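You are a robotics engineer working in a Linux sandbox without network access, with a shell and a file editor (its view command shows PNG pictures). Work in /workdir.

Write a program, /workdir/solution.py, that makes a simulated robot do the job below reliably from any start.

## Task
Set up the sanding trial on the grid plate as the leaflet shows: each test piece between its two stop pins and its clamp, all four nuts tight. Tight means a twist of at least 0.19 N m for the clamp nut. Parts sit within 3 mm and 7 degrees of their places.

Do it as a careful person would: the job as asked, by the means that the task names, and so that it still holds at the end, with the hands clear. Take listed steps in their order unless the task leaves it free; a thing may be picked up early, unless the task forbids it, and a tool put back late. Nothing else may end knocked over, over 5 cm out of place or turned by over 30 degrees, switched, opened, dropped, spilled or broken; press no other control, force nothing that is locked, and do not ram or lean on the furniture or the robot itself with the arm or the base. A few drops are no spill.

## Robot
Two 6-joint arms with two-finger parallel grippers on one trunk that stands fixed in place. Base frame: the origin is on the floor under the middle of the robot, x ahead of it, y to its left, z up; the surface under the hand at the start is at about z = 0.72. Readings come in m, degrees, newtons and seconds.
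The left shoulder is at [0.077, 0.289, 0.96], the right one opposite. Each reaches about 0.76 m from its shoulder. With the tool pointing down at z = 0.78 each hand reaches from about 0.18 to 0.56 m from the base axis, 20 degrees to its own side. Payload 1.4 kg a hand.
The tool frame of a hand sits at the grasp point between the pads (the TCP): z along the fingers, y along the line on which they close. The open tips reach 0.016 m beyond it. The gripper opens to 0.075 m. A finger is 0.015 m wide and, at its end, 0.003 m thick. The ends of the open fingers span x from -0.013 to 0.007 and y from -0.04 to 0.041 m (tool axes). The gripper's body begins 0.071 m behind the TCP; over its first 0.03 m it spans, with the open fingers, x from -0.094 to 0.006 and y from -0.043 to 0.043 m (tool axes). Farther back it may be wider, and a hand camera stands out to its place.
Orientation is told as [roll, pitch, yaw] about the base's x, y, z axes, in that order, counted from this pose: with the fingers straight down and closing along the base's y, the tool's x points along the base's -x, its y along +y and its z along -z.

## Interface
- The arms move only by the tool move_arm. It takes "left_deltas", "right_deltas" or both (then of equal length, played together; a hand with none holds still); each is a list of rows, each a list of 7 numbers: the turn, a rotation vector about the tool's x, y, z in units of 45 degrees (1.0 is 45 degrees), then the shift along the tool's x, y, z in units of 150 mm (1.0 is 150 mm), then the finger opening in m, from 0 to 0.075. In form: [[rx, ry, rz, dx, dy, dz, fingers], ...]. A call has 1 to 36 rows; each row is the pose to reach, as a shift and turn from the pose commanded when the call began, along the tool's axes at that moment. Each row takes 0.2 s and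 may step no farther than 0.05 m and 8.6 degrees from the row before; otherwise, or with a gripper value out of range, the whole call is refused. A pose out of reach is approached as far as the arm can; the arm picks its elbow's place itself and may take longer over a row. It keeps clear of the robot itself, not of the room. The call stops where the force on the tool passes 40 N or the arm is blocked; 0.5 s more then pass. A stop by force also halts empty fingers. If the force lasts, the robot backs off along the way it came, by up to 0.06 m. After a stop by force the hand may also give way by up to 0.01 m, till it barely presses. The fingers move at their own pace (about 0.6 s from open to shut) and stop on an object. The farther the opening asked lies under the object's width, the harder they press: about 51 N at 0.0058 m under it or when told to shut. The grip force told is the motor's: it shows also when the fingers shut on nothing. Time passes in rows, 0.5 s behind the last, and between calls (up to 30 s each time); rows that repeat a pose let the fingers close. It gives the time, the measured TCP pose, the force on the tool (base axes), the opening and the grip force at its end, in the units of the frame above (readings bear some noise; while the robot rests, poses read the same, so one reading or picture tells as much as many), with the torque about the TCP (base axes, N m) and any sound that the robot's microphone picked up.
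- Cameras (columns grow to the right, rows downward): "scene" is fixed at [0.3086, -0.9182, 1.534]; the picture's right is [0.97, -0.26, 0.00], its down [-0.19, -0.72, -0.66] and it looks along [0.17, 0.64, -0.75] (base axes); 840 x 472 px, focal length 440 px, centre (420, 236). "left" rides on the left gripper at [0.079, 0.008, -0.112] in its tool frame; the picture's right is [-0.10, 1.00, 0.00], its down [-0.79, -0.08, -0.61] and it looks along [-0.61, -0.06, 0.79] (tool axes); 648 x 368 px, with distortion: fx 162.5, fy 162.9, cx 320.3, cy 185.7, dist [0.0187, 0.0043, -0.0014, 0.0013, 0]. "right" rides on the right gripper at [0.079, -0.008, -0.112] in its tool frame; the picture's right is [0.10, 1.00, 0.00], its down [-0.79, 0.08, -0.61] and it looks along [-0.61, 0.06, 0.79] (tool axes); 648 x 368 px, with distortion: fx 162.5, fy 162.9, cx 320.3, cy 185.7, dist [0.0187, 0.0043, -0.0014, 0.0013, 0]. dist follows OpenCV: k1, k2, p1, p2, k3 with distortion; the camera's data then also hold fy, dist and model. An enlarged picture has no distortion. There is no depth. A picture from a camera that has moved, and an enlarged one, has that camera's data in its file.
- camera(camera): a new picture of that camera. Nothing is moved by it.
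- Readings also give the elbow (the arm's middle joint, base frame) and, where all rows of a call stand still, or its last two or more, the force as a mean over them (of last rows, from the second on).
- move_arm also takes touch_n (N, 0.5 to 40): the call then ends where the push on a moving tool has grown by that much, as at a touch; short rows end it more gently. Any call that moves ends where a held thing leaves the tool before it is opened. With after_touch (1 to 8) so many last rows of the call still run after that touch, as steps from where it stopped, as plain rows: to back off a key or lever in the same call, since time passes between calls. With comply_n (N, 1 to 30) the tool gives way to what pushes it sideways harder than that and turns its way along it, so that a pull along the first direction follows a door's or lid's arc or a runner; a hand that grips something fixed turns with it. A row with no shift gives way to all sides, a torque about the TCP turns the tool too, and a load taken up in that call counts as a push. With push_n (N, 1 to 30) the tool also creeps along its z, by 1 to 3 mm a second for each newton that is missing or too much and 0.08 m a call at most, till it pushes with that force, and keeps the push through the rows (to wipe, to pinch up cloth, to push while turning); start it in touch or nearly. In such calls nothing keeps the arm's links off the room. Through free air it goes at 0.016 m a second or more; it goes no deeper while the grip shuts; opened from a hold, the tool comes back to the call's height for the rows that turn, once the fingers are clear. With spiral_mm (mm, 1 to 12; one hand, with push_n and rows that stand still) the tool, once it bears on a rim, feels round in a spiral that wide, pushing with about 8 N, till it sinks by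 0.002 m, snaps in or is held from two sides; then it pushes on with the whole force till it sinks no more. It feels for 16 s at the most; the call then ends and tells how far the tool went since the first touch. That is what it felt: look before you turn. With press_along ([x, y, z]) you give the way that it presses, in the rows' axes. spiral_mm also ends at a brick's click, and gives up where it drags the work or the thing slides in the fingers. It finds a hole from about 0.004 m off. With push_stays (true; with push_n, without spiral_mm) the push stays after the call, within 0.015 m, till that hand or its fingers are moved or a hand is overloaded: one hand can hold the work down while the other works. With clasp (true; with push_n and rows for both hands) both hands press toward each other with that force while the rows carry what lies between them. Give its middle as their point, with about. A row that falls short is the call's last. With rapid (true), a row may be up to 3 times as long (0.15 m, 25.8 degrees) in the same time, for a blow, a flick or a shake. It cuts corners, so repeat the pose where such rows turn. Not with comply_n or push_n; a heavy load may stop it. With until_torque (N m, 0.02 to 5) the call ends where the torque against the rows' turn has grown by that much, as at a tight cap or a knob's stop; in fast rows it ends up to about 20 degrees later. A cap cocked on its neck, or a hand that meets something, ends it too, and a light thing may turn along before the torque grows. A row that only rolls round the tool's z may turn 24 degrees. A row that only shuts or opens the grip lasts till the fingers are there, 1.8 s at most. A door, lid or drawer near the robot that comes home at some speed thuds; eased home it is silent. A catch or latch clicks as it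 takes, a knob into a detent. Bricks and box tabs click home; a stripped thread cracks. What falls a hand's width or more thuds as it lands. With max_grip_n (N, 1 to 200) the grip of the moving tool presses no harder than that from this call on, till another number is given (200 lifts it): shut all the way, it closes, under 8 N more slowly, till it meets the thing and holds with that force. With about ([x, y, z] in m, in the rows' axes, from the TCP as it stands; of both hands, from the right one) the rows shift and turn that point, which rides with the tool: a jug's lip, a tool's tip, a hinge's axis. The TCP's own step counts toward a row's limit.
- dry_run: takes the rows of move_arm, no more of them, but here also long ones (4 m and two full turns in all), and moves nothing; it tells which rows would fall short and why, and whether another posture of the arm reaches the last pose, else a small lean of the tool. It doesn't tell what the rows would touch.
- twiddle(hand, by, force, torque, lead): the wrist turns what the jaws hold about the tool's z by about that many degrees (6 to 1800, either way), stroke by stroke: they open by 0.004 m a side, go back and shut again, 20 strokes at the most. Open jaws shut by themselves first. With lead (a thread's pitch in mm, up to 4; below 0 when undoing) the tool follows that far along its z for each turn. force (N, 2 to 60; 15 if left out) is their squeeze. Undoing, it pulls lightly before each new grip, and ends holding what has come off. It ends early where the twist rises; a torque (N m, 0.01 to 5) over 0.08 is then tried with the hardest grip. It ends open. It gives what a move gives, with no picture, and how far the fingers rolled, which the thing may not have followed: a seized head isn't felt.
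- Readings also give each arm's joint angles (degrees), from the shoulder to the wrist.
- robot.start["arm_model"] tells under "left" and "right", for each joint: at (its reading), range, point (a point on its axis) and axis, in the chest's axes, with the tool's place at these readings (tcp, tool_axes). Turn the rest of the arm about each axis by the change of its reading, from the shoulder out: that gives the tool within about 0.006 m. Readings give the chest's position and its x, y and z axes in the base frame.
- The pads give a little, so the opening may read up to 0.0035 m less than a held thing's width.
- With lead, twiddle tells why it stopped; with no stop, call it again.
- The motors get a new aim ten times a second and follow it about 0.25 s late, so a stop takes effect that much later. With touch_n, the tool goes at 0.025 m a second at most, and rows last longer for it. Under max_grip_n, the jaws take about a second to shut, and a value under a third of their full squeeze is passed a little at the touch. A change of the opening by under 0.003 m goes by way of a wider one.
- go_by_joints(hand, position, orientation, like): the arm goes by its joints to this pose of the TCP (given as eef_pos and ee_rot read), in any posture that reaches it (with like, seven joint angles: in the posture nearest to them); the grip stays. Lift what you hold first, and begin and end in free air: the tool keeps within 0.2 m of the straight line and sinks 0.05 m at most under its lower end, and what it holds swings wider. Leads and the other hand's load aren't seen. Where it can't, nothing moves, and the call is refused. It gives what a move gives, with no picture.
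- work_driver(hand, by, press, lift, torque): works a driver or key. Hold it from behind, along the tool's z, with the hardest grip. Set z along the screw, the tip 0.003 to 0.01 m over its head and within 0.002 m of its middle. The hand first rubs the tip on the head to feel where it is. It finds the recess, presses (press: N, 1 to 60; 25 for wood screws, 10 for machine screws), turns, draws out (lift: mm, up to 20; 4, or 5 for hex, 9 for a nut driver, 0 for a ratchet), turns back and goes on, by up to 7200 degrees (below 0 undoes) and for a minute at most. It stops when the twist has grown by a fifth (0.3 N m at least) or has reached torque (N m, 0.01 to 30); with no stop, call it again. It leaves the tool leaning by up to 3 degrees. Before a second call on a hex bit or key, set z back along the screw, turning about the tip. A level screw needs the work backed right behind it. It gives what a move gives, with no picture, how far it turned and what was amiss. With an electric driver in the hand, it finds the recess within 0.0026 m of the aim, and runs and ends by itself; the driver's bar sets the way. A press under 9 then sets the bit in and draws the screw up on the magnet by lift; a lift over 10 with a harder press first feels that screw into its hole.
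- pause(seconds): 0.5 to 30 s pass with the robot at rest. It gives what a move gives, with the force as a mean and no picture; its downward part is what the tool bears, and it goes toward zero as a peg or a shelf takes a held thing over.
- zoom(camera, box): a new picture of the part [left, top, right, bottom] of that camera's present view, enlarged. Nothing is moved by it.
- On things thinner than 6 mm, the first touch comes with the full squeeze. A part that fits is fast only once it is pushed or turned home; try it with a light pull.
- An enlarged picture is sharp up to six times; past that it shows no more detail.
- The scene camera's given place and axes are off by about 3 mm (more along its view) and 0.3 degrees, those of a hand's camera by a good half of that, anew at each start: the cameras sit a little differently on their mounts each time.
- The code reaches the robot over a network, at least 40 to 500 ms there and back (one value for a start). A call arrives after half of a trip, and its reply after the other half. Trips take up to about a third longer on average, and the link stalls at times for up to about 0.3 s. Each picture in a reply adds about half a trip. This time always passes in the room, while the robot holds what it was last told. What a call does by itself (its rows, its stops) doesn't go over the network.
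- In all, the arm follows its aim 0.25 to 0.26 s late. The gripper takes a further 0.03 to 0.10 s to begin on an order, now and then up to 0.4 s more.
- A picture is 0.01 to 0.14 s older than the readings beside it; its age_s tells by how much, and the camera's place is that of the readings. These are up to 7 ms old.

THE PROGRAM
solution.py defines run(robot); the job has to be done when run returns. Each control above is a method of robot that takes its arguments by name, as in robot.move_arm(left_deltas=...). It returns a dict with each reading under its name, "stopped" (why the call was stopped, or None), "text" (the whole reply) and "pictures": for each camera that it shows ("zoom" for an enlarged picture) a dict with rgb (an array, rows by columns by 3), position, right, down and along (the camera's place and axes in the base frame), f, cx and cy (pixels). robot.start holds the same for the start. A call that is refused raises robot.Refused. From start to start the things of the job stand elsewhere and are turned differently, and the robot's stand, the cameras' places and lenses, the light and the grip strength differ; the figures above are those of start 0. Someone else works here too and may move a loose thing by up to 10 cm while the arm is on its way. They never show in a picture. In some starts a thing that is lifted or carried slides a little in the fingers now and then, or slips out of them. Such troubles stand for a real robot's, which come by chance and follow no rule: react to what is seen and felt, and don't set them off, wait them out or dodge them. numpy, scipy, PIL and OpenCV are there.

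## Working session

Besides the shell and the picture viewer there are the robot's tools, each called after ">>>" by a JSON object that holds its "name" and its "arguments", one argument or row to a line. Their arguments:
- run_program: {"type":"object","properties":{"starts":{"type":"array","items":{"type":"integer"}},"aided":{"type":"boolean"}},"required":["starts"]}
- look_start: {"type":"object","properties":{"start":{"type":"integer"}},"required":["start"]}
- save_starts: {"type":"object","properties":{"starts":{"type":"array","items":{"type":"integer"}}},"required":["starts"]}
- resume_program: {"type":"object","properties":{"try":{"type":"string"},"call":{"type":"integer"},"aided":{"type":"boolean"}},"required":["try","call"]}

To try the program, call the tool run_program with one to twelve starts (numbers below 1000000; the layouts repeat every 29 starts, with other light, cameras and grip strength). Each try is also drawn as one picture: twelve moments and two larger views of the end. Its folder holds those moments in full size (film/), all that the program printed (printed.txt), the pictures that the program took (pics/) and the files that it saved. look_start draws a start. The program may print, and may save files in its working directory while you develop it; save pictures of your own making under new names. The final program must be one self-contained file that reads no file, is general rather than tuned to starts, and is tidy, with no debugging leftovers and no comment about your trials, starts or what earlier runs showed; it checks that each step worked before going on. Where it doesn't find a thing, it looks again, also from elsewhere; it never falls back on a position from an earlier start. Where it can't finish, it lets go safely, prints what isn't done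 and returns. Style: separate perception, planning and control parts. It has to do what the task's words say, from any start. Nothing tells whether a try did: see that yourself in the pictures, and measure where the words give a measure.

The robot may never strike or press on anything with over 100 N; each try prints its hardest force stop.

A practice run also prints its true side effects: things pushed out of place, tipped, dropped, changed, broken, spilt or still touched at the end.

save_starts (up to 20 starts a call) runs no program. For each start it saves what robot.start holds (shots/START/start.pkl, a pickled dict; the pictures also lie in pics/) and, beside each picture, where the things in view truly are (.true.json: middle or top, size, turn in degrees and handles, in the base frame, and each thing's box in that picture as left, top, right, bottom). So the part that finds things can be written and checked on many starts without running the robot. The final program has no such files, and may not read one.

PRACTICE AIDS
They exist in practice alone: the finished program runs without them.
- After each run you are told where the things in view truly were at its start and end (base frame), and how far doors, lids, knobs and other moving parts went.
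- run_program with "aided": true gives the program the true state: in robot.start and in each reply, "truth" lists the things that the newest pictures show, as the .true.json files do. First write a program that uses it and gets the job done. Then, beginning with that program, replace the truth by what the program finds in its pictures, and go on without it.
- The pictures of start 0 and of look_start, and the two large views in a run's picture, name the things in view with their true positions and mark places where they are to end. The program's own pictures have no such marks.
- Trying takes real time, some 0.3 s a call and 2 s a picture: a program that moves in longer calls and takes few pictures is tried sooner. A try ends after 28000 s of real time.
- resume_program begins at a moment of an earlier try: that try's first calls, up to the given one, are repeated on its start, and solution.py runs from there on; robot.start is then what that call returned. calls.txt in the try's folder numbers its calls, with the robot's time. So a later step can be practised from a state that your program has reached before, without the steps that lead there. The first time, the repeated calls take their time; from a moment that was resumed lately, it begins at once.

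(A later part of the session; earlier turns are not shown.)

```bash
cd /workdir; cat src/4_planning.py
```

```text
# ======================================================================================
# Planning
# ======================================================================================

JOINTS = [0, 1, 3, 4, 5, 6]
TRUNK = np.array([0.156, 0.434, 0.841])     # how far the robot's body reaches ahead, aside and up


class Chain:
    """An arm's kinematics as its joints read, in the base frame."""

    def __init__(self, model, chest):
        self.at = np.array(model["at"])[JOINTS] * DEG
        self.limits = np.array(model["range"])[JOINTS] * DEG
        self.limits[2] = 21 * DEG, 160 * DEG
        self.points = apply(chest, np.array(model["point"])[JOINTS])
        self.axes = np.array(model["axis"])[JOINTS] @ chest[:3, :3].T
        self.axes /= np.linalg.norm(self.axes, axis=1)[:, None]
        self.tool = chest @ frame(model["tcp"], Rotation.from_matrix(np.array(model["tool_axes"]).T).as_matrix())
        self.shoulder = self.points[0]
        wrist = self.points[5] + self.axes[5] * ((self.points[4] - self.points[5]) @ self.axes[5])
        self.wrist = np.r_[apply(inv(self.tool), wrist), 1]
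        self.lengths = np.linalg.norm(np.diff(np.r_[self.points[1:4], [wrist]], axis=0), axis=1)
        self.posture = self._posture(self.tool)
        self.signs = np.sign(np.diag([self._posture(self.forward(self.at + turn)[0]) - self.posture
                                      for turn in np.eye(6) * DEG]))

    def forward(self, angles):
        """The tool's pose, and a point on each joint's axis with its direction."""
        pose, points, axes = np.eye(4), [], []
        for point, axis, angle in zip(self.points, self.axes, angles - self.at):
            points.append(apply(pose, point))
            axes.append(pose[:3, :3] @ axis)
            pose = pose @ nudge(np.r_[0, 0, 0, axis * angle], point)
        return pose @ self.tool, np.array(points), np.array(axes)

    def _posture(self, tools):
        upper, fore, hand = self.lengths
        x, y, z = np.moveaxis((tools @ self.wrist)[..., :3] - self.shoulder, -1, 0)
        bearing = np.arctan2(y, x)
        outward, across = (np.stack([np.cos(a), np.sin(a), 0 * a], -1) for a in (bearing, bearing + np.pi / 2))
        fingers = tools[..., :3, 2]
        pitch = np.arctan2((fingers * outward).sum(-1), -fingers[..., 2])
        out = np.hypot(x, y) - np.linalg.norm((self.points[1] - self.shoulder)[:2]) - hand * np.sin(pitch)
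        up = z - (self.points[1] - self.shoulder)[2] + hand * np.cos(pitch)
        stretch = (out ** 2 + up ** 2 - upper ** 2 - fore ** 2) / (2 * upper * fore)
        elbow = np.arccos(np.clip(stretch, -1, np.cos(8 * DEG)))
        lift = np.arctan2(out, up) - np.arctan2(fore * np.sin(elbow), upper + fore * np.cos(elbow))
        swing = np.arccos(np.clip((fingers * across).sum(-1), -1, 1))
        roll = np.arctan2((tools[..., :3, 0] * across).sum(-1), (tools[..., :3, 1] * across).sum(-1))
        return np.stack([bearing, lift, elbow, -pitch - lift - elbow, swing, roll], -1)

    def solve(self, tools):
        """The joint angles, elbow up, for one tool pose or many."""
        return self.at + self.signs * (self._posture(tools) - self.posture)

    def torques(self, angles, load):
        """What each joint bears of the arm's weight and of a load in the hand."""
        pose, points, axes = self.forward(angles)
        masses = np.array([1.4, 1.0, 0.45, 0.4, 0.7, load])
        centres = np.r_[(points[1:3] + points[2:4]) / 2, points[4:6], apply(pose, [(-0.03, 0, -0.1), (0, 0, 0.01)])]
        moments = np.cross(centres - points[:, None], (0, 0, -9.81)) * np.triu(np.tile(masses, (6, 1)), -1)[..., None]
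        return (moments.sum(1) * axes).sum(1)

    def room(self, tools):
        """Roughly how far the hand and its camera stay from the robot's body."""
        balls = np.array([(80, 0, -108, 31), (48, 0, -132, 54), (-36, 0, -64, 77), (-87, 0, -50, 51)]) * MM
        centres = balls[:, :3] @ tools[..., :3, :3].swapaxes(-1, -2) + tools[..., None, :3, 3]
        return (np.linalg.norm(np.maximum(np.abs(centres) - TRUNK, 0), axis=-1) - balls[:, 3]).min(-1)

    def margin(self, angles):
        """How far the joints stay from their limits; below zero where a pose is out of reach."""
        return np.minimum(angles - self.limits[:, 0], self.limits[:, 1] - angles).min(-1)


class Calibration:
    """A Kalman filter for where a hand truly is, in the plate's frame, when its joints read so.

    The state holds the plate's place in the base frame, the tilt of the robot's stand, the
    tool's offset on the wrist and, for each joint, a zero error, its sag under the arm's
    weight, its play and what is left over at the present posture.
    """
    PLATE, TILT, TOOL, ZERO, SAG, PLAY, REST = np.split(np.arange(36), [4, 6, 12, 18, 24, 30])
    REST_SPREAD = np.array([0.07, 0.05, 0.04, 0.1, 0.08, 0.07]) * DEG

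    def __init__(self, chain, angles, plate=np.eye(4), wrist=(0, 0)):
        self.chain, self.angles, self.sides, self.load = chain, angles, np.zeros(6), 0.0
        self.state = np.zeros(36)
        self.state[self.ZERO[3:5]] = wrist
        self.state[self.PLATE] = *plate[:3, 3], yaw_of(plate)
        self.state[self.SAG] = np.array([0, 0.05, 0.05, 0.3, 0.3, 0]) * DEG
        self.state[self.PLAY] = np.array([-0.14, 0, 0, 0, 0, 0]) * DEG
        self.spread = np.diag(np.r_[
            0.03, 0.03, 0.003, 5 * DEG, [0.8 * DEG] * 2, [1.5 * MM] * 3, [0.7 * DEG] * 3,
            np.array([1, 1, 1.5, 3, 3, 3]) * DEG,
            np.array([0.01, 0.1, 0.2, 0.5, 0.8, 0.01]) * DEG, np.array([0.05, 0.01, 0.01, 0.2, 0.1, 0.05]) * DEG,
            self.REST_SPREAD] ** 2)

    @property
    def plate(self):
        return nudge(np.r_[0, 0, 0, -self.state[self.TILT], 0], self.chain.shoulder) @ level(*self.state[self.PLATE])

    def _sides_at(self, angles):
        return np.clip(self.sides + (angles - self.angles) / (0.15 * DEG), -1, 1)

    def _kept_at(self, angles):
        turns = np.abs(angles - self.angles)
        return np.exp(-turns / (3 * DEG) - turns.max() / (30 * DEG) - 0.05)

    def _model(self, angles):
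        """The motion from the read pose to the true one, and its slopes at the tool."""
        pose, points, axes = self.chain.forward(angles)
        torques = self.chain.torques(angles, self.load)
        sides = self._sides_at(angles)
        sides[1:5] = np.tanh(torques[1:5] / 0.15)
        kept = np.ones(6) if angles is self.angles else self._kept_at(angles)
        gains = np.c_[np.eye(6), np.diag(torques), np.diag(sides), np.diag(kept)]
        motion = base = inv(self.plate)
        for j, error in enumerate(gains @ self.state[self.ZERO[0]:]):
            points[j], axis = apply(motion, points[j]), motion[:3, :3] @ axes[j]
            motion, axes[j] = nudge(np.r_[0, 0, 0, axis * error], points[j]) @ motion, axis
        tool = motion @ pose @ nudge(self.state[self.TOOL], np.zeros(3))
        tip = tool[:3, 3]
        by_base = twist_map(base @ frame(self.chain.shoulder), tip)
        slopes = np.c_[-by_base[:, :3], -twist_map(np.eye(4), tip)[:, 5], by_base[:, 3:5], twist_map(tool, tip),
                       np.c_[np.cross(axes, tip - points), axes].T @ gains]
        return tool @ inv(pose), slopes

    def follow(self, angles):
        """Takes note that the joints have moved."""
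        keep = np.r_[np.ones(self.REST[0]), self._kept_at(angles)]
        self.sides, self.angles = self._sides_at(angles), angles
        self.state *= keep
        self.spread = self.spread * np.outer(keep, keep)
        self.spread[self.REST, self.REST] += self.REST_SPREAD ** 2 * (1 - keep[self.REST] ** 2)

    def true_pose(self, read):
        return self._model(self.angles)[0] @ read

    def doubt(self):
        """The spread of the true pose, as a twist about the tool."""
        slopes = self._model(self.angles)[1]
        return slopes @ self.spread @ slopes.T

    def reading_for(self, goal):
        """The pose that is read with the tool nearest to the goal, its joint angles, and how far it stays off."""
        angles = self.angles
        for _ in range(3):
            wanted = inv(self._model(angles)[0]) @ goal
            angles = np.clip(self.chain.solve(wanted), *self.chain.limits.T)
        read = self.chain.forward(angles)[0]
        return read, angles, np.linalg.norm((read - wanted)[:3, 3])

    def rough_angles(self, goals):
        return self.chain.solve(self.plate @ goals) - self.state[self.ZERO]

    def learn(self, read, seen, spread):
        """Takes in that the tool is at seen, within spread, with the present estimate already counted in."""
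        slopes, before = self._model(self.angles)[1], self.doubt()
        gain = self.spread @ slopes.T @ np.linalg.inv(before)
        for _ in range(3):
            pose = self.true_pose(read)
            self.state += gain @ twist_between(pose, seen, pose[:3, 3])
        self.spread = self.spread - gain @ (before - spread) @ gain.T
        self.spread = (self.spread + self.spread.T) / 2


class Drive:
    """Keeps track of the pose that an arm's motors aim at, which leads the arm by its friction and its load."""
    FRICTION = np.array([0.15, 0.04, 0.06, 0.22, 0.21, 0.18]) * DEG
    FRICTION_PER_TORQUE = np.array([0, 0.04, 0.025, 0, 0, 0]) * DEG
    STIFFNESS = np.array([80, 80, 80, 10, 10, 10])
    SMALLEST_TURN = np.array([0.08, 0.1, 0.25, 0.25, 0.2, 0.2]) * DEG

    def __init__(self, chain, read):
        self.chain, self.aim, self.sides = chain, read, np.zeros(6)

    def lead(self, angles, load):
        torques = self.chain.torques(angles, load)
        sag = (torques - self.chain.torques(angles, 0.0)) / self.STIFFNESS
        return self.sides * (self.FRICTION + self.FRICTION_PER_TORQUE * np.abs(torques)) - sag

    def aims(self, angles, poses, load):
        """The aims that take the arm from these joint angles through the read poses."""
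        aims = []
        for pose in poses:
            before, angles = angles, self.chain.solve(pose)
            self.sides = np.clip(self.sides + (angles - before) / self.SMALLEST_TURN, -1, 1)
            aims.append(self.chain.forward(angles + self.lead(angles, load))[0])
        return aims

    def revise(self, angles, load, trust):
        """Corrects the aim, by a share, from where the arm has come to rest in free air."""
        known = self.chain.solve(self.aim)
        self.aim = self.chain.forward(known + trust * (angles + self.lead(angles, load) - known))[0]


OPEN = 0.075
TRAVEL = 40 * MM                    # fingertips and loads clear everything at this height over the plate
PAD = np.array([0, 0, 11.5 * MM])   # the spot between the pads that takes hold, in the tool's frame
BODY_CORNERS = np.array([(-94, -50, -71), (-94, 50, -71), (6, -60, -71), (6, 60, -71), (103, 0, -122)]) * MM


@dataclass(eq=False)
class Grasp:
    tool: np.ndarray        # the tool's pose in the thing's frame
    width: float
    opening: float


@dataclass(eq=False)
class Leg:
    """One arm takes a thing with one grasp to a place: its final one, or one to change the grasp."""
    arm: object
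    thing: Thing
    grasp: Grasp
    place: np.ndarray
    final: bool


def holds_on(thing):
    """Where a thing can be held as it lies: points between the pads, each with a line to close on and the width."""
    if not thing.needs_righting:
        return [(apply(thing.pose, np.array(point) * MM), thing.pose[:3, :3] @ line, width * MM)
                for point, line, width in thing.kind.holds]
    holds = []
    for axis in sorted(thing.pose[:3, :3].T, key=lambda axis: abs(axis[2]))[:2]:
        along = np.r_[axis[:2], 0] / np.hypot(*axis[:2])
        across = np.cross((0, 0, 1), along)
        span = (thing.corners - thing.middle) @ across
        centre = thing.middle + across * (span.max() + span.min()) / 2
        length = np.ptp(thing.corners @ axis)
        holds += [(centre + axis * share * length, across, np.ptp(span)) for share in (0, -0.2, 0.2)]
    return [hold for hold in holds if hold[2] < OPEN - 6 * MM]


def grasps_for(thing, slack):
    """The ways to take a thing from above as it lies, with the fingers so much wider than it."""
    floor = thing.corners[:, 2].min()
    grasps = []
    for point, across, width in holds_on(thing):
        for side in (1, -1) if abs(across[2]) < 0.3 else ():
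            for tilt in np.r_[-40:30:10 if thing.kind.symmetry or thing.upright else 5, 30:51:5] * DEG:
                axes = tool_axes(np.arctan2(-side * across[0], side * across[1]), tilt)
                tool = frame(point - axes @ PAD, axes)
                tool[2, 3] += max(0, floor + 2 * MM - lowest(tool))
                grasps.append(Grasp(inv(thing.pose) @ tool, width, min(OPEN, width + slack)))
    return grasps


def lowest(tools, load=np.zeros((0, 3))):
    """The height of the lowest point of the fingertips and of a load, given in the tool's frame."""
    points = np.r_[np.array([(-6, 0, 16), (6, 0, 16)]) * MM, load]
    return (tools[..., 2, :3] @ points.T).min(-1) + tools[..., 2, 3]


def hand_points(width, opening):
    """Points on the fingers, both shut on a width and open, the gripper's body and the camera, in the tool's frame."""
    points = []
    for z in (15.5, 8, 0, -6, -13, -18, -24, -30, -38, -46, -55):
        front, thickness = (np.interp(z, FINGER[:, 0], FINGER[:, k]) for k in (1, 2))
        for side in (-1, 1):
            points += [(x, side * (opening / 2 / MM + thickness), z) for x in np.linspace(front, 6, 3 if z >= 0 else 4)]
            points += [(x, side * width / 2 / MM, z) for x in (front, 6)]
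    half_body = max(43, opening / 2 / MM + 25)
    points += [(x, y, -71) for x in np.linspace(-94, 6, 6) for y in np.linspace(-1, 1, 6) * half_body]
    points += [(x, y, z) for x, z in ((69, -120), (89, -104), (103, -122)) for y in (-21, 0, 21)]
    return np.array(points) * MM


def clearance(tools, width, opening, things):
    """The room around the hand at each of the tool poses; room above a thing counts threefold."""
    hand = hand_points(width, opening)
    points = hand @ tools[:, :3, :3].transpose(0, 2, 1) + tools[:, None, :3, 3]
    gaps = 3 * (points[..., 2] - TABLE)
    for thing in things:
        axes = rot((0, 0, yaw_of(thing.pose)))
        corners = thing.corners @ axes
        low, high = corners.min(0), corners.max(0)
        apart = np.abs(points - thing.middle)[..., :2].max(-1)
        close = (points[..., 2] < high[2] + 0.01) & (apart < thing.kind.size.max() + 0.02)
        local = points[close] @ axes
        beside = np.linalg.norm(np.maximum(np.maximum(low - local, local - high), 0)[:, :2], axis=1)
        gaps[close] = np.minimum(gaps[close], np.maximum(beside, 3 * (local[:, 2] - high[2])))
    return (gaps - 0.07 * (16 * MM - hand[:, 2])).min(1)


def has_room(tool, width, opening, things, overlap):
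    return clearance(tool[None], width, opening, things)[0] >= -overlap


def efforts(arm, bench, thing, poses, grasps, most_tilt=60 * DEG):
    """How awkward each grasp is for an arm with the thing at each pose; infinite where it cannot be done."""
    tools = np.array(poses)[:, None] @ np.array([grasp.tool for grasp in grasps])
    raised = tools.copy()
    raised[..., 2, 3] += TRAVEL - np.array([Thing(thing.kind, pose).corners[:, 2].min() for pose in poses])[:, None]
    angles = arm.calibration.rough_angles(tools)
    margin = np.minimum(arm.chain.margin(angles), arm.chain.margin(arm.calibration.rough_angles(raised))) / DEG
    cost = np.where(margin > 4, (np.maximum(18 - margin, 0) / 10) ** 2, np.inf)
    cost += (np.maximum(50 * DEG - angles[..., 2], 0) / (11 * DEG)) ** 2
    cost += 0.3 * (angles[..., 5] / (90 * DEG)) ** 2 + 0.3 * ((angles[..., 4] - 90 * DEG) / (30 * DEG)) ** 2
    cost += np.minimum((np.maximum(25 * MM - arm.chain.room(arm.calibration.plate @ tools), 0) / (15 * MM)) ** 2, 6)
    eyes = (arm.calibration.plate @ tools @ arm.mount)[..., :2, 3]
    cost += 6 * (np.abs(eyes) < TRUNK[:2] + 12 * MM).all(-1)
    cost += [(np.linalg.norm((apply(grasp.tool, PAD) - thing.kind.middle)[:2]) / (25 * MM)) ** 2 for grasp in grasps]
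    tilts = np.arccos(np.clip(-tools[..., 2, 2], -1, 1))
    cost += np.where(tilts < most_tilt, 2 * (tilts / most_tilt) ** 2, np.inf)
    corners = BODY_CORNERS @ tools[..., :3, :3].swapaxes(-1, -2) + tools[..., None, :3, 3]
    leaflet = bench.leaflet_height(corners)
    cost += np.clip((leaflet + 0.03 - corners[..., 2]) * (leaflet > TABLE) / 0.015, 0, 6).max(-1)
    for width, opening in {(grasp.width, grasp.opening) for grasp in grasps}:
        chosen = np.isfinite(cost) & [grasp.width == width for grasp in grasps]
        room = clearance(tools[chosen], width, opening, bench.around(thing)) / MM
        cost[chosen] += np.where(room > 1, (np.maximum(6 - room, 0) / 3) ** 2, np.inf)
    return cost


def pose_to_leave(thing):
    """How to set a held thing on a level: flat or as it is; if it needs righting, so that it drops flat."""
    lean = lean_of(thing.pose)
    kept = min(lean, 40 * DEG) if thing.needs_righting else lean * (not thing.upright)
    hinge = np.cross(thing.pose[:3, 2], (0, 0, 1))
    return thing.kind.resting(rot(hinge * (lean - kept) / max(np.sin(lean), 1e-9)) @ thing.pose[:3, :3])


def free_places(bench, thing, goal, rest):
    """Poses like rest on bare table, between where a thing is and where it goes, to put it down for a while."""
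    radius = np.linalg.norm(thing.kind.size[:2]) / 2 + 12 * MM
    free = bench.bare | (np.linalg.norm((bench.spots - thing.middle)[..., :2], axis=-1) < radius + 0.02)
    room = (cv2.distanceTransform(free.astype(np.uint8), cv2.DIST_L2, 5) - 0.5) * CELL
    outlines = [cv2.convexHull(other.corners[:, :2].astype(np.float32)) for other in bench.around(thing)]
    spots = [(x, y) for x, y, _ in bench.spots[::2, ::2][room[::2, ::2] > radius]
             if all(cv2.pointPolygonTest(outline, (x, y), True) < -radius for outline in outlines)]
    spots.sort(key=lambda spot: np.linalg.norm(spot - thing.middle[:2]) + np.linalg.norm(spot - goal[:2, 3]))
    return [level(x, y, TABLE, yaw * DEG) @ rest for x, y in spots[:24:2] + spots[24:200:8]
            for yaw in range(0, 360, 30)]


def plan_legs(arms, bench, thing, goal, slack, tried):
    """The first legs of the ways to bring a thing to its goal: the easiest first, and those like a tried one later."""
    kind, grasps = thing.kind, grasps_for(thing, slack)
    goals = [goal @ level(0, 0, 0, yaw) for yaw in np.arange(0, 2 * np.pi - 1e-6, kind.symmetry or 15 * DEG)]

    def costs_at(places, grasps, most_tilt=60 * DEG):
        return np.array([efforts(arm, bench, thing, places, grasps, most_tilt) for arm in arms])

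    def fitting(grasps):
        return costs_at(goals, grasps, (25 if kind in (NUT, CLAMP) else 60) * DEG)

    def likeness(grasp, other):
        return np.exp(-np.sum((twist_between(other.tool, grasp.tool, np.zeros(3))[3:] / (15 * DEG)) ** 2))

    def ranked(costs, places, finals):
        for index in np.argsort(costs, axis=None)[:150]:
            a, p, g = np.unravel_index(index, costs.shape)
            if np.isfinite(costs[a, p, g]):
                dbg(quiet=("      leg", arms[a].side, "final" if p < finals else pp(places[p]), "cost", round(costs[a, p, g], 1), "tilts", [round(np.arctan2(-T[2, 0], -T[2, 2]) / DEG) for T in (thing.pose @ grasps[g].tool, places[p] @ grasps[g].tool)], "yaws", round(yaw_of(thing.pose @ grasps[g].tool) / DEG), round(yaw_of(places[p] @ grasps[g].tool) / DEG), "width", round(grasps[g].width / MM), round(grasps[g].opening / MM)))
                yield Leg(arms[a], thing, grasps[g], places[p], p < finals)

    if not grasps:
        return
    take = costs_at([thing.pose], grasps) + [[[1.2 * sum(likeness(grasp, leg.grasp) for leg in tried if leg.arm is arm)
                                               for grasp in grasps]] for arm in arms]
    usable = np.isfinite(take).any((0, 1))
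    grasps, take = [grasp for grasp, kept in zip(grasps, usable) if kept], take[..., usable]
    if not grasps:
        return
    direct = take + fitting(grasps) + np.where(thing.needs_righting, np.inf, 0)
    easy = direct < (np.inf if thing.seated else 4)
    yield from ranked(np.where(easy, direct, np.inf), goals, len(goals))
    costs, places = [np.where(easy, np.inf, direct)], list(goals)
    rests = kind.rests[:1] + [rest for rest in kind.rests[1:] if lean_of(rest) < lean_of(thing.pose) + 20 * DEG]
    for rest in [pose_to_leave(thing)] if thing.needs_righting else rests:
        spots = free_places(bench, thing, goal, rest)
        next_grasps = grasps_for(Thing(kind, rest, askew=thing.needs_righting), slack)
        fit = fitting(next_grasps).min(1, keepdims=True)
        usable = np.isfinite(fit).any((0, 1))
        onward = np.full(len(spots), 15 + lean_of(rest) / (10 * DEG))
        if usable.any():
            again = costs_at(spots, [grasp for grasp, kept in zip(next_grasps, usable) if kept])
            onward = np.minimum(onward, (again + fit[..., usable]).min((0, 2)))
        way = np.array([distance(spot, thing.pose) + distance(spot, goal) for spot in spots])
        detour = way - distance(thing.pose, goal)
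        costs.append(take + costs_at(spots, grasps) + (onward + 3 + 5 * detour)[:, None])
        places += spots
    yield from ranked(np.concatenate(costs, 1), places, len(goals))


def nut_hold(tilt):
    """The tool's pose on a nut that is to be turned."""
    return frame(tool_axes(0, tilt) @ -PAD + (0, 0, 10.5 * MM), tool_axes(0, tilt))


def turning_range(arm, place, tool):
    """The widest run of a nut's turns, clockwise, that an arm can follow with the tool so placed on it."""
    turns = yaw_of(arm.facing(place[:3, 3], 0, 0)) - yaw_of(place @ tool) + np.arange(140, -141, -5) * DEG
    easy = arm.is_easy(np.array([place @ level(0, 0, 0, turn) @ tool for turn in turns]))
    runs = np.split(np.arange(len(turns)), np.flatnonzero(np.diff(easy)) + 1)
    longest = max(runs, key=lambda run: easy[run].sum())
    return turns[longest[easy[longest]]]


def ways_to_turn(arms, place):
    """Each arm with each hold on a nut, the ones with long strokes and upright fingers first."""
    def merit(arm, tilt):
        return len(turning_range(arm, place, nut_hold(tilt))) + 8 * (not arm.parked) - abs(tilt) / (2 * DEG)

    ways = [(arm, tilt * DEG) for arm in arms for tilt in (0, -10, -20, 10, 20)]
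    return [(arm, nut_hold(tilt)) for arm, tilt in sorted(ways, key=lambda way: -merit(*way))]
```

```bash
cd /workdir; cat src/5_control.py
```

```text
# ======================================================================================
# Control
# ======================================================================================

class Trouble(Exception):
    """A step did not work out."""


class Missing(Trouble):
    """A thing is nowhere to be found."""


class Lost(Trouble):
    """A thing has got away, near the pose that it last had."""

    def __init__(self, thing, how):
        super().__init__(f"the {thing.kind.name} {how}")
        self.thing = thing


class Arm:
    """One arm with its gripper and camera. Poses are true poses in the plate's frame."""

    def __init__(self, robot, side):
        start = robot.start
        self.robot, self.side = robot, side
        self.chain = Chain(start["arm_model"][side], frame(start["chest position"], np.array(start["chest axes"]).T))
        self.outward = 1 if side == "left" else -1
        self.grip = OPEN
        self.held = self.hold = self.calibration = None     # hold is the tool's pose in the held thing's frame
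        self._note(start)
        self.calibration = Calibration(self.chain, self.angles)
        self.drive = Drive(self.chain, self.read)
        picture = start["pictures"][side]
        self.gains = colour_cast(picture["rgb"])
        self.wide = View(picture, self.gains)
        self.mount = inv(self.read) @ self.wide.pose
        self.mounted = self.ready = self.parked = False

    # ---- readings

    def _note(self, reply):
        side = self.side
        turn = Rotation.from_euler("xyz", reply[side + "_ee_rot"], degrees=True).as_matrix()
        self.read = frame(reply[side + "_eef_pos"], turn @ tool_axes(0, 0))
        self.opening = reply[side + "_opening"]
        self.torque = np.array(reply[side + "_wrist_torque"])
        self.angles = self.chain.solve(self.read)
        if self.calibration:
            self.calibration.follow(self.angles)
        if self.held:
            self.held.pose = self.pose @ inv(self.hold)
        return reply

    @property
    def pose(self):
        return self.calibration.true_pose(self.read)

    @property
    def load(self):
        """The corners of the held thing in the tool's frame."""
        return apply(inv(self.hold), self.held.kind.corners) if self.held else np.zeros((0, 3))

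    def in_base(self, x, y, z, yaw=0, tilt=0):
        return inv(self.calibration.plate) @ frame((x, y, z), tool_axes(yaw * DEG, tilt * DEG))

    @property
    def shoulder(self):
        return apply(inv(self.calibration.plate), self.chain.shoulder)

    def facing(self, point, turn, tilt):
        """The tool at a point, with the camera looking away from the shoulder but for a turn."""
        x, y, _ = point - self.shoulder
        return frame(point, tool_axes(np.arctan2(y, x) + turn, tilt))

    def is_easy(self, tools):
        return ((self.chain.margin(self.calibration.rough_angles(tools)) > 7 * DEG)
                & (self.chain.room(self.calibration.plate @ tools) > 5 * MM))

    # ---- moving

    def _rows(self, base, poses):
        rows, last = [], np.zeros(3)
        for step in inv(base) @ np.array(poses):
            turn = rotvec(step)
            long_way = turn * (1 - 2 * np.pi / max(np.linalg.norm(turn), 1e-9))
            last = min(turn, long_way, key=lambda way: np.linalg.norm(way - last))
            rows.append([*(last / (45 * DEG)).tolist(), *(step[:3, 3] / 0.15).tolist(), float(self.grip)])
        return rows

    def _send(self, aims, **options):
        """Sends the motors through these aims, in rows that are short enough."""
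        starts = [self.drive.aim] + aims[:-1]
        aims = [row for start, end in zip(starts, aims) for row in self._line(start, end, 0.048, 8.3 * DEG)]
        self.parked = False
        while aims:
            batch, aims = aims[:36], aims[36:]
            rows = self._rows(self.drive.aim, batch)
            reply = self._note(self.robot.move_arm(**{self.side + "_deltas": rows}, **options))
            self.drive.aim = batch[-1]
            stop = reply["stopped"] or ""
            if stop:
                self.drive.aim = self.read
            if self.held and ("left the tool" in stop or self.opening < 3 * MM):
                thing, self.held = self.held, None
                self.let_go()
                raise Lost(thing, "slipped out of the fingers")
            if "torque grew" in stop:
                return
            if stop:
                raise Trouble(f"the {self.side} arm was {stop}")
            if any("out of reach" in key for key in reply):
                self.drive.revise(self.angles, self.calibration.load, 1.0)
                raise Trouble(f"the {self.side} arm fell short")

    def _line(self, start, end, step, turn=7.6 * DEG):
        twist = twist_between(start, end, start[:3, 3])
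        count = int(np.ceil(max(np.linalg.norm(twist[:3]) / step, np.linalg.norm(twist[3:]) / turn, 1e-6)))
        return [nudge(twist * (k + 1) / count, start[:3, 3]) @ start for k in range(count)]

    def _swing(self, start, angles, end, end_angles):
        """Read poses along a joint motion, kept off the robot's body.

        The lowest point follows a straight ramp, so that a load cannot fall far; an empty hand arches over it.
        """
        shares = np.linspace(0, 1, 121)
        poses = [self.chain.forward(angles + share * (end_angles - angles))[0] for share in shares]
        heights = np.linspace(lowest(start, self.load), lowest(end, self.load), len(shares))
        if not self.held:
            heights += np.minimum(12 * MM, 0.5 * distance(start, end) * np.minimum(shares, 1 - shares))
        rooms = np.minimum(self.chain.room(start) + 0.15 * shares, self.chain.room(end) + 0.15 * (1 - shares))
        path = [start]
        for k, (share, pose) in enumerate(zip(shares, poses)):
            pose[2, 3] += heights[k] - lowest(pose, self.load)
            pose[0, 3] += 1.3 * max(0, min(rooms[k], 30 * MM) - self.chain.room(pose))
            gap = twist_between(path[-1], pose, path[-1][:3, 3])
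            pace = 0.5 if len(path) == 1 or share > 0.93 else 1.0
            if k and (np.linalg.norm(gap[:3]) > 0.04 * pace or np.linalg.norm(gap[3:]) > 7.5 * DEG * pace):
                path.append(poses[k - 1])
        return path[1:] + self._line(path[-1], end, 0.04)

    def _path(self, goals, step, within):
        """Read poses through the goals, within a distance: straight to near ones, by the joints to far ones."""
        poses, last, angles = [], self.read, self.angles
        for goal in goals:
            read, next_angles, short = self.calibration.reading_for(goal)
            if short > within:
                raise Trouble(f"the {self.side} hand cannot reach {np.round(goal[:3, 3], 3)}")
            far = distance(last, read) > 0.06 or np.abs(next_angles - angles)[[0, 5]].max() > 25 * DEG
            poses += self._swing(last, angles, read, next_angles) if far else self._line(last, read, step)
            last, angles = read, next_angles
        return poses

    def move(self, *goals, grip=None, step=0.015, within=4 * MM, touching=False, **options):
        """Goes through the goals. With touching, something may hold the hand back on the way."""
        self.grip = self.grip if grip is None else grip
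        start, poses = self.read, self._path(goals, step, within)
        self._send(self.drive.aims(self.angles, poses + poses[-1:], self.calibration.load), **options)
        if not touching:
            way, miss = (np.linalg.norm((pose - poses[-1])[:3, 3]) for pose in (start, self.read))
            self.drive.revise(self.angles, self.calibration.load, min(1.0, 0.35 + way / 0.3 + (miss / (10 * MM)) ** 2))
        dbg("         move miss", tw(twist_between(poses[-1], self.read, poses[-1][:3, 3])), "way", round(np.linalg.norm((start - poses[-1])[:3, 3]) / MM), self.force)

    def settle(self, goal, within):
        """Goes to a near goal, and tries again while the joints' friction keeps the hand off it."""
        for _ in range(4):
            self.move(goal, step=6 * MM)
            dbg("      settle", tw(twist_between(self.pose, goal, self.pose[:3, 3])), self.force)
            if np.linalg.norm((self.pose - goal)[:3, 3]) < within:
                break

    def raised(self, pose):
        return shifted(pose, z=max(0, TRAVEL - lowest(pose, self.load)))

    def rise(self):
        if lowest(self.pose, self.load) < TRAVEL - 8 * MM:
            self.move(shifted(self.pose, z=8 * MM), self.raised(self.pose), step=8 * MM, within=np.inf)

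    def travel(self, goal, grip=None):
        """Rises clear of everything and goes to the goal, or to a clear height above it."""
        self.rise()
        self.move(self.raised(goal), grip=grip, within=10 * MM)

    def can_reach(self, *goals):
        """Asks the robot whether the arm gets through these poses without meeting itself."""
        try:
            poses = self._path(goals, 0.1, 2 * MM)
        except Trouble:
            return False
        poses = poses[::-1][::int(np.ceil(len(poses) / 36))][::-1]
        try:
            reply = self.robot.dry_run(**{self.side + "_deltas": self._rows(self.drive.aim, poses)})
        except self.robot.Refused:
            return True
        return not any("fall short" in key for key in reply)

    def park(self):
        if not self.parked:
            self.travel(self.in_base(0.24, 0.54 * self.outward, 0.9, 35 * self.outward))
            self.parked = True

        self.grip = opening
        self._send([self.drive.aim] * 2)

    def take(self, thing, hold):
        self.held, self.hold, self.calibration.load = thing, hold, thing.kind.mass
        thing.pose = self.pose @ inv(hold)

    def let_go(self, room=10 * MM, push=0.0):
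        """Stops bearing down and carrying first, so that the arm does not spring away as the fingers open."""
        self.calibration.load = 0.0
        if self.held:
            self.held, self.drive.sides = None, np.zeros(6)
            rest = self.read @ inv(self.pose) @ shifted(self.pose, x=push)
            self._send(self.drive.aims(self.angles, [rest] * 2, 0.0))
        if self.grip == 0:
            self.set_grip(min(OPEN, self.opening + room))

    # ---- looking

    def look(self, at=None, zoom=1.0):
        """A picture from the hand camera, enlarged about a point if asked."""
        self.wide.pose = self.pose @ self.mount
        if zoom > 1:
            size = np.array(self.wide.hidden.shape[::-1])
            half = size / zoom / 2
            middle = np.clip(self.wide.pixels(at), half, size - half)
            corners = np.round(np.r_[middle - half, middle + half]).astype(int).tolist()
            picture = self.robot.zoom(camera=self.side, box=corners)["pictures"]["zoom"]
        else:
            picture = self.robot.camera(camera=self.side)["pictures"][self.side]
        view = View(picture, self.gains)
        view.pose = self.pose @ self.mount
        body = box(100, 130, -100, -58) + (-0.044, 0, 0)
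        view.hide([apply(self.pose, solid) for solid in finger_solids(self.opening) + [body]])
        return view

    def look_closely(self, thing):
        """An enlarged picture that a thing fills well, with some room around it."""
        self.wide.pose = self.pose @ self.mount
        pixels = self.wide.pixels(thing.corners)
        extent = np.ptp(pixels, axis=0) + 0.03 * self.wide.scale(thing.middle)
        return self.look(thing.middle, min(6.0, (self.wide.hidden.shape[::-1] / extent).min()))

    def fix_mount(self):
        """Finds how the camera sits on the hand from the outline of the fingers, unless that is known."""
        if self.mounted:
            return
        tool = self.pose
        view = self.look(tool[:3, 3], 2.2)
        view.hidden[:] = 0
        view.hide([apply(tool, box(120, 160, -100, -45) + (-0.05, 0, 0))])
        fingers = [apply(tool, solid) for solid in finger_solids(self.opening)]
        prior = np.diag([3 * MM] * 3 + [0.2 * DEG] * 3) ** 2
        fit = fit_solids(view, [(fingers, "shade")], 5 * MM, prior, view.pose[:3, 3])
        if fit.edges > 0.5:
            self.mount, self.mounted = inv(tool) @ inv(nudge(fit.twist, view.pose[:3, 3])) @ view.pose, True
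        dbg("   mount", pp(self.mount), round(fit.edges, 2))

    def guess_plate(self, view):
        """Starts the calibration anew, with the error of the wrist that makes the plate look most like itself."""
        guesses = []
        for wrist in itertools.product(np.arange(-7.5, 8, 2.5) * DEG, repeat=2):
            self.calibration = Calibration(self.chain, self.angles, wrist=wrist)
            view.pose = self.pose @ self.mount
            match, plate = find_plate(view)
            guesses.append((match - np.sum(np.square(wrist)) * 2, plate, wrist))
        match, plate, wrist = max(guesses, key=lambda guess: guess[0])
        dbg("   plate at", round(match, 2), plate is not None and pp(plate), np.array(wrist) / DEG)
        if match > 0.9:
            self.calibration = Calibration(self.chain, self.angles, plate, wrist)
            view.pose = self.pose @ self.mount
        return match > 0.9

    def fix_on_plate(self, view, bench):
        """Corrects the hand's pose by what the picture shows of the plate."""
        pivot = self.pose[:3, 3]
        things = bench.studs + bench.placed + bench.loose + [self.held] * bool(self.held)
        fit = fit_plate(view, things, [t for t in bench.placed if t.kind is CLAMP], self.calibration.doubt(), pivot)
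        dbg("      plate", tw(fit.twist), "sd", tw(np.sqrt(np.diag(fit.spread)))[:3], round(fit.edges, 2), fit.spots)
        clear = fit.spots >= 14 and fit.edges > 0.45
        if not (clear or self.ready and (fit.spots >= 5 or fit.edges > 0.5 and surface_at(pivot) > TABLE)):
            return False
        self.calibration.learn(self.read, inv(nudge(fit.twist, pivot)) @ self.pose, fit.spread)
        view.pose = self.pose @ self.mount
        if self.held:
            self.held.pose = self.pose @ inv(self.hold)
        return True
```

```bash
cd /workdir; sed -n 1,420p src/6_job.py
```

```text
# ======================================================================================
# The job
# ======================================================================================

THREAD_LEAD = 1.25 * MM
SLACK_TORQUE, TIGHT_TORQUE = 0.1, 0.33      # N m beyond what the wrist reads while a nut runs free

# Where the hands look from, in the base frame: x, y, z, yaw and tilt.
LOOKOUTS = {
    "right": [(0.32, -0.22, 0.96, 0, 10), (0.30, -0.50, 0.96, -10, 5), (0.46, -0.50, 0.96, -10, 20),
              (0.32, -0.68, 0.96, -30, 15), (0.48, -0.25, 0.96, 0, 20), (0.26, -0.36, 0.93, 0, -15)],
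    "left": [(0.32, 0.04, 0.96, -25, 15), (0.30, 0.22, 0.96, 0, 5), (0.48, 0.10, 0.96, -20, 25),
             (0.42, 0.34, 0.96, 0, 15), (0.26, 0.12, 0.93, -20, -15)],
}
KINDS = (RACK, PIN, CLAMP, NUT) + PIECES


class Job:
    def __init__(self, robot):
        self.robot = robot
        self.right, self.left = Arm(robot, "right"), Arm(robot, "left")
        self.arms = []          # the arms that know where the plate is
        self.bench = Bench()
        self.steps = leaflet_steps()
        self.done = {}
        self.tried = []         # the legs that were begun for the present step
        self.started = []       # the nut that is on a stud but not yet tight

    # ---- getting to know the bench

    def use(self, arm):
        """Clears the way for an arm."""
        for other in (self.right, self.left):
            if other is not arm:
                other.park()

    def calibrate(self, arm):
        """Shows the plate to an arm's camera from several postures; tells whether it mostly was where expected."""
        fixes = []
        for x, y, z, turn, tilt in ((0, 0.12, 0.12, 0, 10), (0.02, 0.1, 0.08, 85, 0), (0.04, 0.08, 0.08, 0, 35),
                                    (0.02, 0.1, 0.07, -85, 0), (-0.03, 0.13, 0.07, 0, -15), (-0.04, 0.16, 0.07, 0, 20)):
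            goal = arm.facing((x, y * arm.outward, z), turn * DEG, tilt * DEG)
            if len(fixes) < 5 and arm.is_easy(goal):
                arm.travel(goal)
                fixes.append(arm.fix_on_plate(arm.look(), self.bench))
                arm.fix_mount()
        return 2 * sum(fixes) >= len(fixes)

    def prepare(self, arm):
        """Finds the plate and teaches an arm how its readings relate to it."""
        self.use(arm)
        for spot in LOOKOUTS[arm.side]:
            arm.move(arm.in_base(*spot), grip=OPEN)
            arm.fix_mount()
            view = arm.look()
            if arm.guess_plate(view) and arm.fix_on_plate(view, self.bench) and self.calibrate(arm):
                arm.ready = True
                return
            arm.calibration = Calibration(arm.chain, arm.angles)

    def glance(self, arm, kinds=KINDS):
        """Takes a wide picture, to correct the hand's pose and to see what lies around."""
        view = arm.look()
        arm.fix_on_plate(view, self.bench)
        if kinds:
            self.bench.notice(view.without([arm.held] * bool(arm.held)), kinds)
        return view

    def survey(self, arm, enough, least=0):
        """Looks around from one place after another until enough() holds; returns the pictures."""
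        views = []
        for spot in LOOKOUTS[arm.side]:
            if len(views) >= least and enough():
                break
            self.use(arm)
            arm.travel(arm.in_base(*spot), grip=OPEN)
            views.append(self.glance(arm))
        for t in self.bench.loose: dbg("   knows", t.kind.name, pp(arm.calibration.plate @ frame(t.middle, t.pose[:3, :3])), round(t.score, 2))
        return views

    def look_over(self, point, height=0.07):
        """Brings one camera after another to where it sees a point well, and yields its arm."""
        for turn in (0, 60, -60):
            for arm in sorted(self.arms, key=lambda arm: np.linalg.norm(arm.shoulder - point) - 0.1 * (not arm.parked)):
                goals = [arm.facing((*point[:2], height), turn * DEG, tilt * DEG) for tilt in (0, 20, 40, -20)]
                goals = [goal for goal in goals if arm.is_easy(goal)]
                if goals:
                    self.use(arm)
                    arm.travel(goals[0], grip=OPEN)
                    yield arm
                    break

    def look_for(self, lost):
        """Looks from three sides for a thing that has got away: where it last was, then where it seems to be."""
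        kind, point = lost.kind, lost.middle
        for last in (False, False, True):
            others = [other for other in KINDS if other is PIN or other is not kind]
            views = [self.glance(arm, others) for arm in self.look_over(point, 0.1)]
            thing = self.bench.search(views, kind, point, 0.2) if views else None
            if not thing:
                return
            if last or np.linalg.norm((thing.middle - point)[:2]) < 0.07:
                self.bench.loose.append(thing)
                if len(self.bench.of_kind(kind)) >= self.wanted(kind):
                    return
            else:
                point = thing.middle

    def wanted(self, kind):
        return sum(step.kind is kind for step in self.steps if step not in self.done)

    def find(self, kind, goal):
        """The loose things of a kind: fallen ones and those on the plate first, then the handiest."""
        def known():
            return self.bench.of_kind(kind)

        for arm in self.arms[::-1] if kind in PIECES else self.arms:
            for view in self.survey(arm, known):
                hint = None if known() else self.bench.search([view], kind, view.pose[:3, 3], 0.3)
                if hint:
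                    self.look_for(hint)
        if not known():
            raise Missing(f"no loose {kind.name} was found")
        if kind in PIECES:
            return [max(known(), key=lambda thing: thing.score)]
        return sorted(known(), key=lambda thing: np.linalg.norm(thing.middle - self.right.shoulder)
                      + 0.3 * distance(thing.pose, goal) + thing.upright - (surface_at(thing.middle) > TABLE))

    # ---- taking and carrying

    def spot(self, arm, thing, height):
        """Measures a thing that lies before the hand at about this height."""
        view = self.bench.clear_view(arm.look_closely(thing), thing)
        start = replace(thing, pose=slid(thing.pose, view.pose, height))
        seen = max((refine_resting(view, start, reach * MM) for reach in (3, 7)), key=lambda t: t.score)
        dbg("      spot", tw(twist_between(thing.pose, seen.pose, thing.middle)), round(seen.score, 2), "z", round(seen.pose[2, 3] / MM, 1))
        if seen.score < 0.55:
            self.bench.loose.remove(thing)
            raise Lost(thing, "does not lie as it seemed to")
        thing.pose = seen.pose

    def pick(self, arm, thing, grasp):
        """Comes down on a thing by sight, takes it and lifts it."""
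        def above(gap):
            goal = thing.pose @ grasp.tool
            return shifted(goal, z=thing.corners[:, 2].max() + gap - lowest(goal))

        planned = replace(thing)
        arm.travel(above(10 * MM), grip=grasp.opening)
        self.glance(arm)
        if not (thing in self.bench.loose and same_place(thing, planned)
                and abs(thing.turned_from(planned.pose)) < 15 * DEG
                and has_room(thing.pose @ grasp.tool, grasp.width, grasp.opening, self.bench.around(thing), 1 * MM)):
            raise Trouble(f"the {thing.kind.name} is not where it was seen")
        height = thing.pose[2, 3]
        self.spot(arm, thing, height)
        arm.move(above(5 * MM))
        self.spot(arm, thing, height)
        arm.settle(thing.pose @ grasp.tool, 1.5 * MM)
        self.spot(arm, thing, height)
        before = inv(thing.pose) @ arm.pose
        arm.set_grip(0)
        dbg("      closed", arm.opening, arm.force)
        self.bench.loose.remove(thing)
        if abs(arm.opening - grasp.width) > (grasp.width - 6 * MM if thing.needs_righting else 6 * MM):
            arm.set_grip(grasp.opening)
            raise Lost(thing, "was missed by the fingers")
        arm.take(thing, before @ frame((0, apply(inv(before), thing.kind.middle)[1], 0)))
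        self.check_hold(arm)
        thing.seated = False
        arm.move(shifted(arm.pose, z=15 * MM), arm.raised(arm.pose), step=5 * MM, within=np.inf)
        dbg("      lifted", arm.opening, arm.force)

    def check_hold(self, arm):
        """Measures how the thing sits in the fingers, where it may have slid."""
        thing = arm.held
        view, swivel = self.bench.clear_view(arm.look_closely(thing), thing), 4.0 if thing.kind is CLAMP else 1.0
        seen = refine(view, thing, (1.0, 0.7, 0.7, 1.0, 0.7, swivel), 4 * MM, arm.pose[:3, :3])
        dbg("      hold", tw(twist_between(inv(arm.hold), inv(arm.pose) @ seen.pose, apply(inv(arm.pose), thing.middle))), round(seen.score, 2))
        if seen.score < 0.6:
            slid_on = refine(view, thing, (2.5, 0.7, 4.0, 1.5, 8.0, swivel), 8 * MM, arm.pose[:3, :3])
            dbg("      hold2", tw(twist_between(inv(arm.hold), inv(arm.pose) @ slid_on.pose, apply(inv(arm.pose), thing.middle))), round(slid_on.score, 2))
            if slid_on.score > seen.score + 0.15 and np.linalg.norm(slid_on.middle - thing.middle) < 10 * MM:
                seen = slid_on
        if seen.score > 0.5:
            arm.take(thing, inv(seen.pose) @ arm.pose)

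    def choose_leg(self, things, goal):
        """The easiest first leg, on the way of one of the things to the goal, that the robot says it can make."""
        blocked = {arm: [] for arm in self.arms}
        for leg in (leg for slack in (14 * MM, 7 * MM) for thing in things
                    for leg in plan_legs(self.arms, self.bench, thing, goal, slack, self.tried)):
            arm, start, end = leg.arm, leg.thing.pose @ leg.grasp.tool, leg.place @ leg.grasp.tool
            if any(np.allclose(pose, tool, atol=0.02) for pose in blocked[arm] for tool in (start, end)):
                continue
            self.use(arm)
            arm.rise()
            dbg(*DEBUG["quiet"])
            if not arm.can_reach(arm.raised(start), shifted(start, x=-8 * MM, z=-8 * MM)):
                blocked[arm].append(start)
            elif not arm.can_reach(arm.raised(start), arm.raised(end), shifted(end, x=-8 * MM, z=-8 * MM)):
                blocked[arm].append(end)
            else:
                return leg
        self.bench.loose = [thing for thing in self.bench.loose if thing not in things]
        raise Lost(things[0], "lies where no hand can take it")

    def fetch(self, kind, goal):
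        """Takes a thing so that it can go to the goal, putting it down to change the grasp if need be."""
        for _ in range(4):
            leg = self.choose_leg(self.find(kind, goal), goal)
            self.tried.append(leg)
            self.pick(leg.arm, leg.thing, leg.grasp)
            if leg.final:
                return leg.arm, leg.place
            self.put_down(leg.arm, leg.place)
        raise Trouble(f"the {kind.name} could not be brought to its place")

    def bring(self, arm, place):
        arm.travel(place @ arm.hold)
        self.glance(arm)
        self.check_hold(arm)

    def put_down(self, arm, place):
        """Puts the held thing on the table."""
        thing = arm.held
        self.bring(arm, place)
        arm.move(shifted(place, z=7 * MM) @ arm.hold)
        self.sink(arm, place, -4 * MM)
        arm.let_go((10 if thing.upright else 16) * MM)
        thing.pose = frame((*thing.pose[:2, 3], place[2, 3]), place[:3, :3])
        if thing.upright and thing.kind is not PIN:
            self.bench.loose.append(thing)
            arm.rise()
        else:
            arm.move(arm.pose @ frame((0, 0, -35 * MM)), step=8 * MM, within=np.inf)
            self.look_for(thing)

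    # ---- fitting

    def line_up(self, arm, place, within):
        """Lowers the held thing to a place in free air, by sight, so that the joints keep moving one way.

        A test piece or a clamp comes from behind, so as not to land on what it is to lie against.
        """
        behind = {PIN: {}, NUT: {}, CLAMP: {7: 3.5, 3: 3.5}}.get(arm.held.kind, {7: 6, 3: 2})     # by height, in mm
        for count, height in enumerate((7, 3, 0, -0.7, 7, 3, 0, -0.7, 7, 3, 0)):
            arm.move(shifted(place, x=-behind.get(height, 0) * MM, z=height * MM) @ arm.hold, step=6 * MM)
            self.glance(arm, ())
            miss = twist_between(arm.held.pose, place, place[:3, 3])
            dbg("      line up", height, tw(miss), arm.force)
            centred = np.linalg.norm(miss[:2]) < within + 0.08 * MM * count
            if height < 4 and centred and np.linalg.norm(miss[3:]) < 1 * DEG:
                return

    def sink(self, arm, place, height):
        """Lowers the held thing straight down to a height over its place; tells how high it has stayed."""
        arm.move(shifted(arm.pose, z=place[2, 3] + height - arm.held.pose[2, 3]), step=2 * MM, touching=True)
        dbg("      sink", round(height / MM), tw(twist_between(place, arm.held.pose, place[:3, 3])), arm.force)
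        return arm.held.pose[2, 3] - place[2, 3]

    def fit_in(self, arm, place, mouth, is_in):
        """Lowers the held thing into a hole or over a stud, met at the height of mouth, until is_in() holds.

        A pin in a tilted hand is aimed a little short: its tip slides forward as it bears down.
        """
        self.bring(arm, place)
        for attempt in range(8):
            aside = 0.7 * np.sqrt(attempt) * MM * np.array([np.cos(2.4 * attempt), np.sin(2.4 * attempt)])
            aside -= (2.2 + 0.6 * attempt) * MM * (place @ arm.hold)[:2, 2] * (arm.held.kind is PIN)
            self.line_up(arm, shifted(place, *aside, mouth + 3 * MM), 0.7 * MM)
            if is_in(self.sink(arm, place, mouth - 8 * MM)):
                return
            arm.move(shifted(arm.pose, z=place[2, 3] + mouth + 12 * MM - arm.held.pose[2, 3]), step=5 * MM)
            self.check_hold(arm)
            if not has_room(place @ arm.hold, arm.opening, arm.opening, self.bench.around(), 1.5 * MM):
                break
        raise Trouble(f"the {arm.held.kind.name} does not go into its place")

    def slide_home(self, arm, place, mouth):
        """Pushes a pin down its hole, or a clamp down its stud."""
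        def is_in(height):
            for depth in (3, 7):
                if 2 * MM < height < mouth - 4 * MM:
                    height = self.sink(arm, place, -depth * MM)
            return height < mouth - 8.5 * MM

        self.fit_in(arm, place, mouth, is_in)

    def lay_against_pins(self, arm, place):
        """Lays the held test piece down just behind its stop pins and eases it up to them."""
        self.bring(arm, place)
        arm.move(shifted(place, x=-9 * MM, z=24 * MM) @ arm.hold)
        aim = shifted(place, x=-0.3 * MM)
        ledge = CLAMP.size[2] * any(other.kind is CLAMP and abs((other.pose - place)[1, 3]) < PITCH
                                    for other in self.bench.placed)
        for attempt in range(5):
            if attempt:
                arm.move(shifted(arm.pose, x=-6 * MM, z=16 * MM + ledge), step=5 * MM)
                self.check_hold(arm)
            self.line_up(arm, shifted(aim, x=-1.5 * MM, z=3 * MM + ledge), 1.0 * MM)
            if ledge:
                arm.move(shifted(aim, x=2 * MM, z=ledge) @ arm.hold, step=2 * MM, touching=True)
            arm.move(shifted(aim, z=-2 * MM) @ arm.hold, step=2 * MM, touching=True)
            self.glance(arm, ())
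            miss = twist_between(arm.held.pose, place, place[:3, 3])
            dbg("      laid", tw(miss), arm.force)
            if np.linalg.norm(miss[:2] * (0.5, 1)) < 1.2 * MM + 0.15 * MM * attempt and miss[2] > -5 * MM:
                break
            aim = shifted(aim, *np.clip(0.5 * miss[:2], -1 * MM, 1 * MM))
        if miss[2] < -1 * MM:
            self.sink(arm, place, -3 * MM)
        arm.let_go(push=max(miss[0], 0) + 3 * MM)

    def measure(self, arm, kind, place, height=0.0):
        """The thing that is expected at a place, as the camera finds it there."""
        self.glance(arm, ())
        thing = Thing(kind, shifted(place, z=height), seated=kind is PIN)
        view = self.bench.clear_view(arm.look_closely(thing), thing)
        spread = (3, 3, 0.3, 0.1, 0.1, 5) if kind in PIECES else (0.5, 0.5, 3, 0.1, 0.1, 5 if kind is CLAMP else 0.01)
        seen = max((refine(view, thing, spread, reach * MM) for reach in (3, 7)), key=lambda t: t.score)
        dbg("   measured", kind.name, tw(twist_between(place, seen.pose, place[:3, 3])), round(seen.score, 2))
        return seen

    def confirm(self, arm, step, within):
        """Books a step as done if one of two looks finds its thing in place; else the thing counts as loose again."""
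        if step in self.done:
            self.bench.placed.remove(self.done.pop(step))
        for again in (False, True):
            arm = next(self.look_over(step.place[:3, 3]), arm) if again else arm
            seen = self.measure(arm, step.kind, step.place)
            x, y, z = (seen.pose - step.place)[:3, 3]
            square = abs(seen.turned_from(step.place)) < 5 * DEG
            if seen.score > 0.4 and square and np.linalg.norm([x, y, max(z, 0)]) < within:
                self.book(step, seen)
                return True
        if step.kind is not PIN or seen.score < 0.55:
            self.look_for(seen)
        if seen.score >= 0.55 and not any(same_place(seen, other) for other in self.bench.of_kind(step.kind)):
            self.bench.loose.append(seen)
        return False

    def book(self, step, thing):
        self.done[step] = thing
        self.bench.placed.append(thing)

    # ---- tightening

    def turns_for(self, arm, place, hold):
        """The turns of a nut, clockwise, that make the longest stroke which the arm can follow."""
        turns = turning_range(arm, place, hold)
        for cut in (0, 2, 3, 4, 5):
            turns = turns[cut:len(turns) - cut]
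            tools = [shifted(place, z=5 * MM) @ level(0, 0, 0, turn) @ hold for turn in turns[::3]]
            if len(turns) > 9 and arm.can_reach(arm.raised(tools[0]), *tools):
                dbg("      turns", (turns[[0, -1]] + yaw_of(place @ hold)) / DEG)
                return turns
        return turns[:0]

    def stroke(self, arm, tools, twists):
        """Turns the held nut through these tool poses; returns its twist if it has become tight, else None.

        The twists read so far are mostly those of the nut running free, so they tell the wrist's own friction.
        """
        def twist():
            twists.append(arm.torque[2])
            dbg("         twist", round(yaw_of(arm.pose) / DEG), arm.torque, arm.force)
            return twists[-1] - np.median(twists[:12])

        yaws = np.array([yaw_of(tool) for tool in tools])
        ahead = tools[1:]
        while ahead:
            arm.move(ahead.pop(0), touching=True)
            felt = twist()
            if felt > TIGHT_TORQUE:
                return felt
            if ahead and felt < SLACK_TORQUE:
                arm.move(*ahead[::-1][::3][::-1], touching=True, until_torque=0.27)
                ahead = tools[max(np.argmin(np.abs(wrap(yaws - yaw_of(arm.pose)))), len(tools) - len(ahead)) + 1:]
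                twist()
        return None

    def set_on_stud(self, arm, place):
        """Sets the held nut on its stud and gives it a first turn."""
        mouth = STUD.size[2] - place[2, 3]
        turns = self.turns_for(arm, place, arm.hold)
        turns = turns if len(turns) else np.zeros(1)
        self.fit_in(arm, place @ level(0, 0, 0, turns[0]), mouth, lambda height: height < mouth - 1.2 * MM)
        low = shifted(place, z=arm.held.pose[2, 3] - place[2, 3] - 3 * MM)
        self.started.append(Thing(NUT, place))
        try:
            self.stroke(arm, [low @ level(0, 0, 0, turn) @ arm.hold for turn in turns], [])
        finally:
            arm.let_go(14 * MM)

    def tighten(self, place):
        """Turns the nut that is on a stud, stroke by stroke, until it is down and tight; returns its twist."""
        for arm, hold in ways_to_turn(self.arms, place):
            self.use(arm)
            turns = self.turns_for(arm, place, hold)
            if len(turns):
                break
        else:
            raise Trouble("no hand has room to turn the nut")
        nut, height, twists = self.started[0], 6 * MM, []
        advance = THREAD_LEAD * (turns[0] - turns[-1]) / (2 * np.pi)

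        def tools(height):
            return [shifted(place, z=height) @ level(0, 0, 0, turn) @ hold for turn in turns]

        arm.travel(tools(height)[0], grip=NUT.size[0] + 14 * MM)
        for count in range(int(16 * MM / advance)):
            seen = self.measure(arm, NUT, place, height)
            if seen.score > 0.35:
                height = max(0, height + (seen.pose[2, 3] - place[2, 3] - height) * (0.6 if count else 1))
            arm.settle(tools(height)[0], 1.2 * MM)
            arm.set_grip(0)
            if abs(arm.opening - NUT.size[0]) > 5 * MM:
                arm.set_grip(NUT.size[0] + 14 * MM)
                raise Lost(self.started.pop(), "has come off its stud")
```

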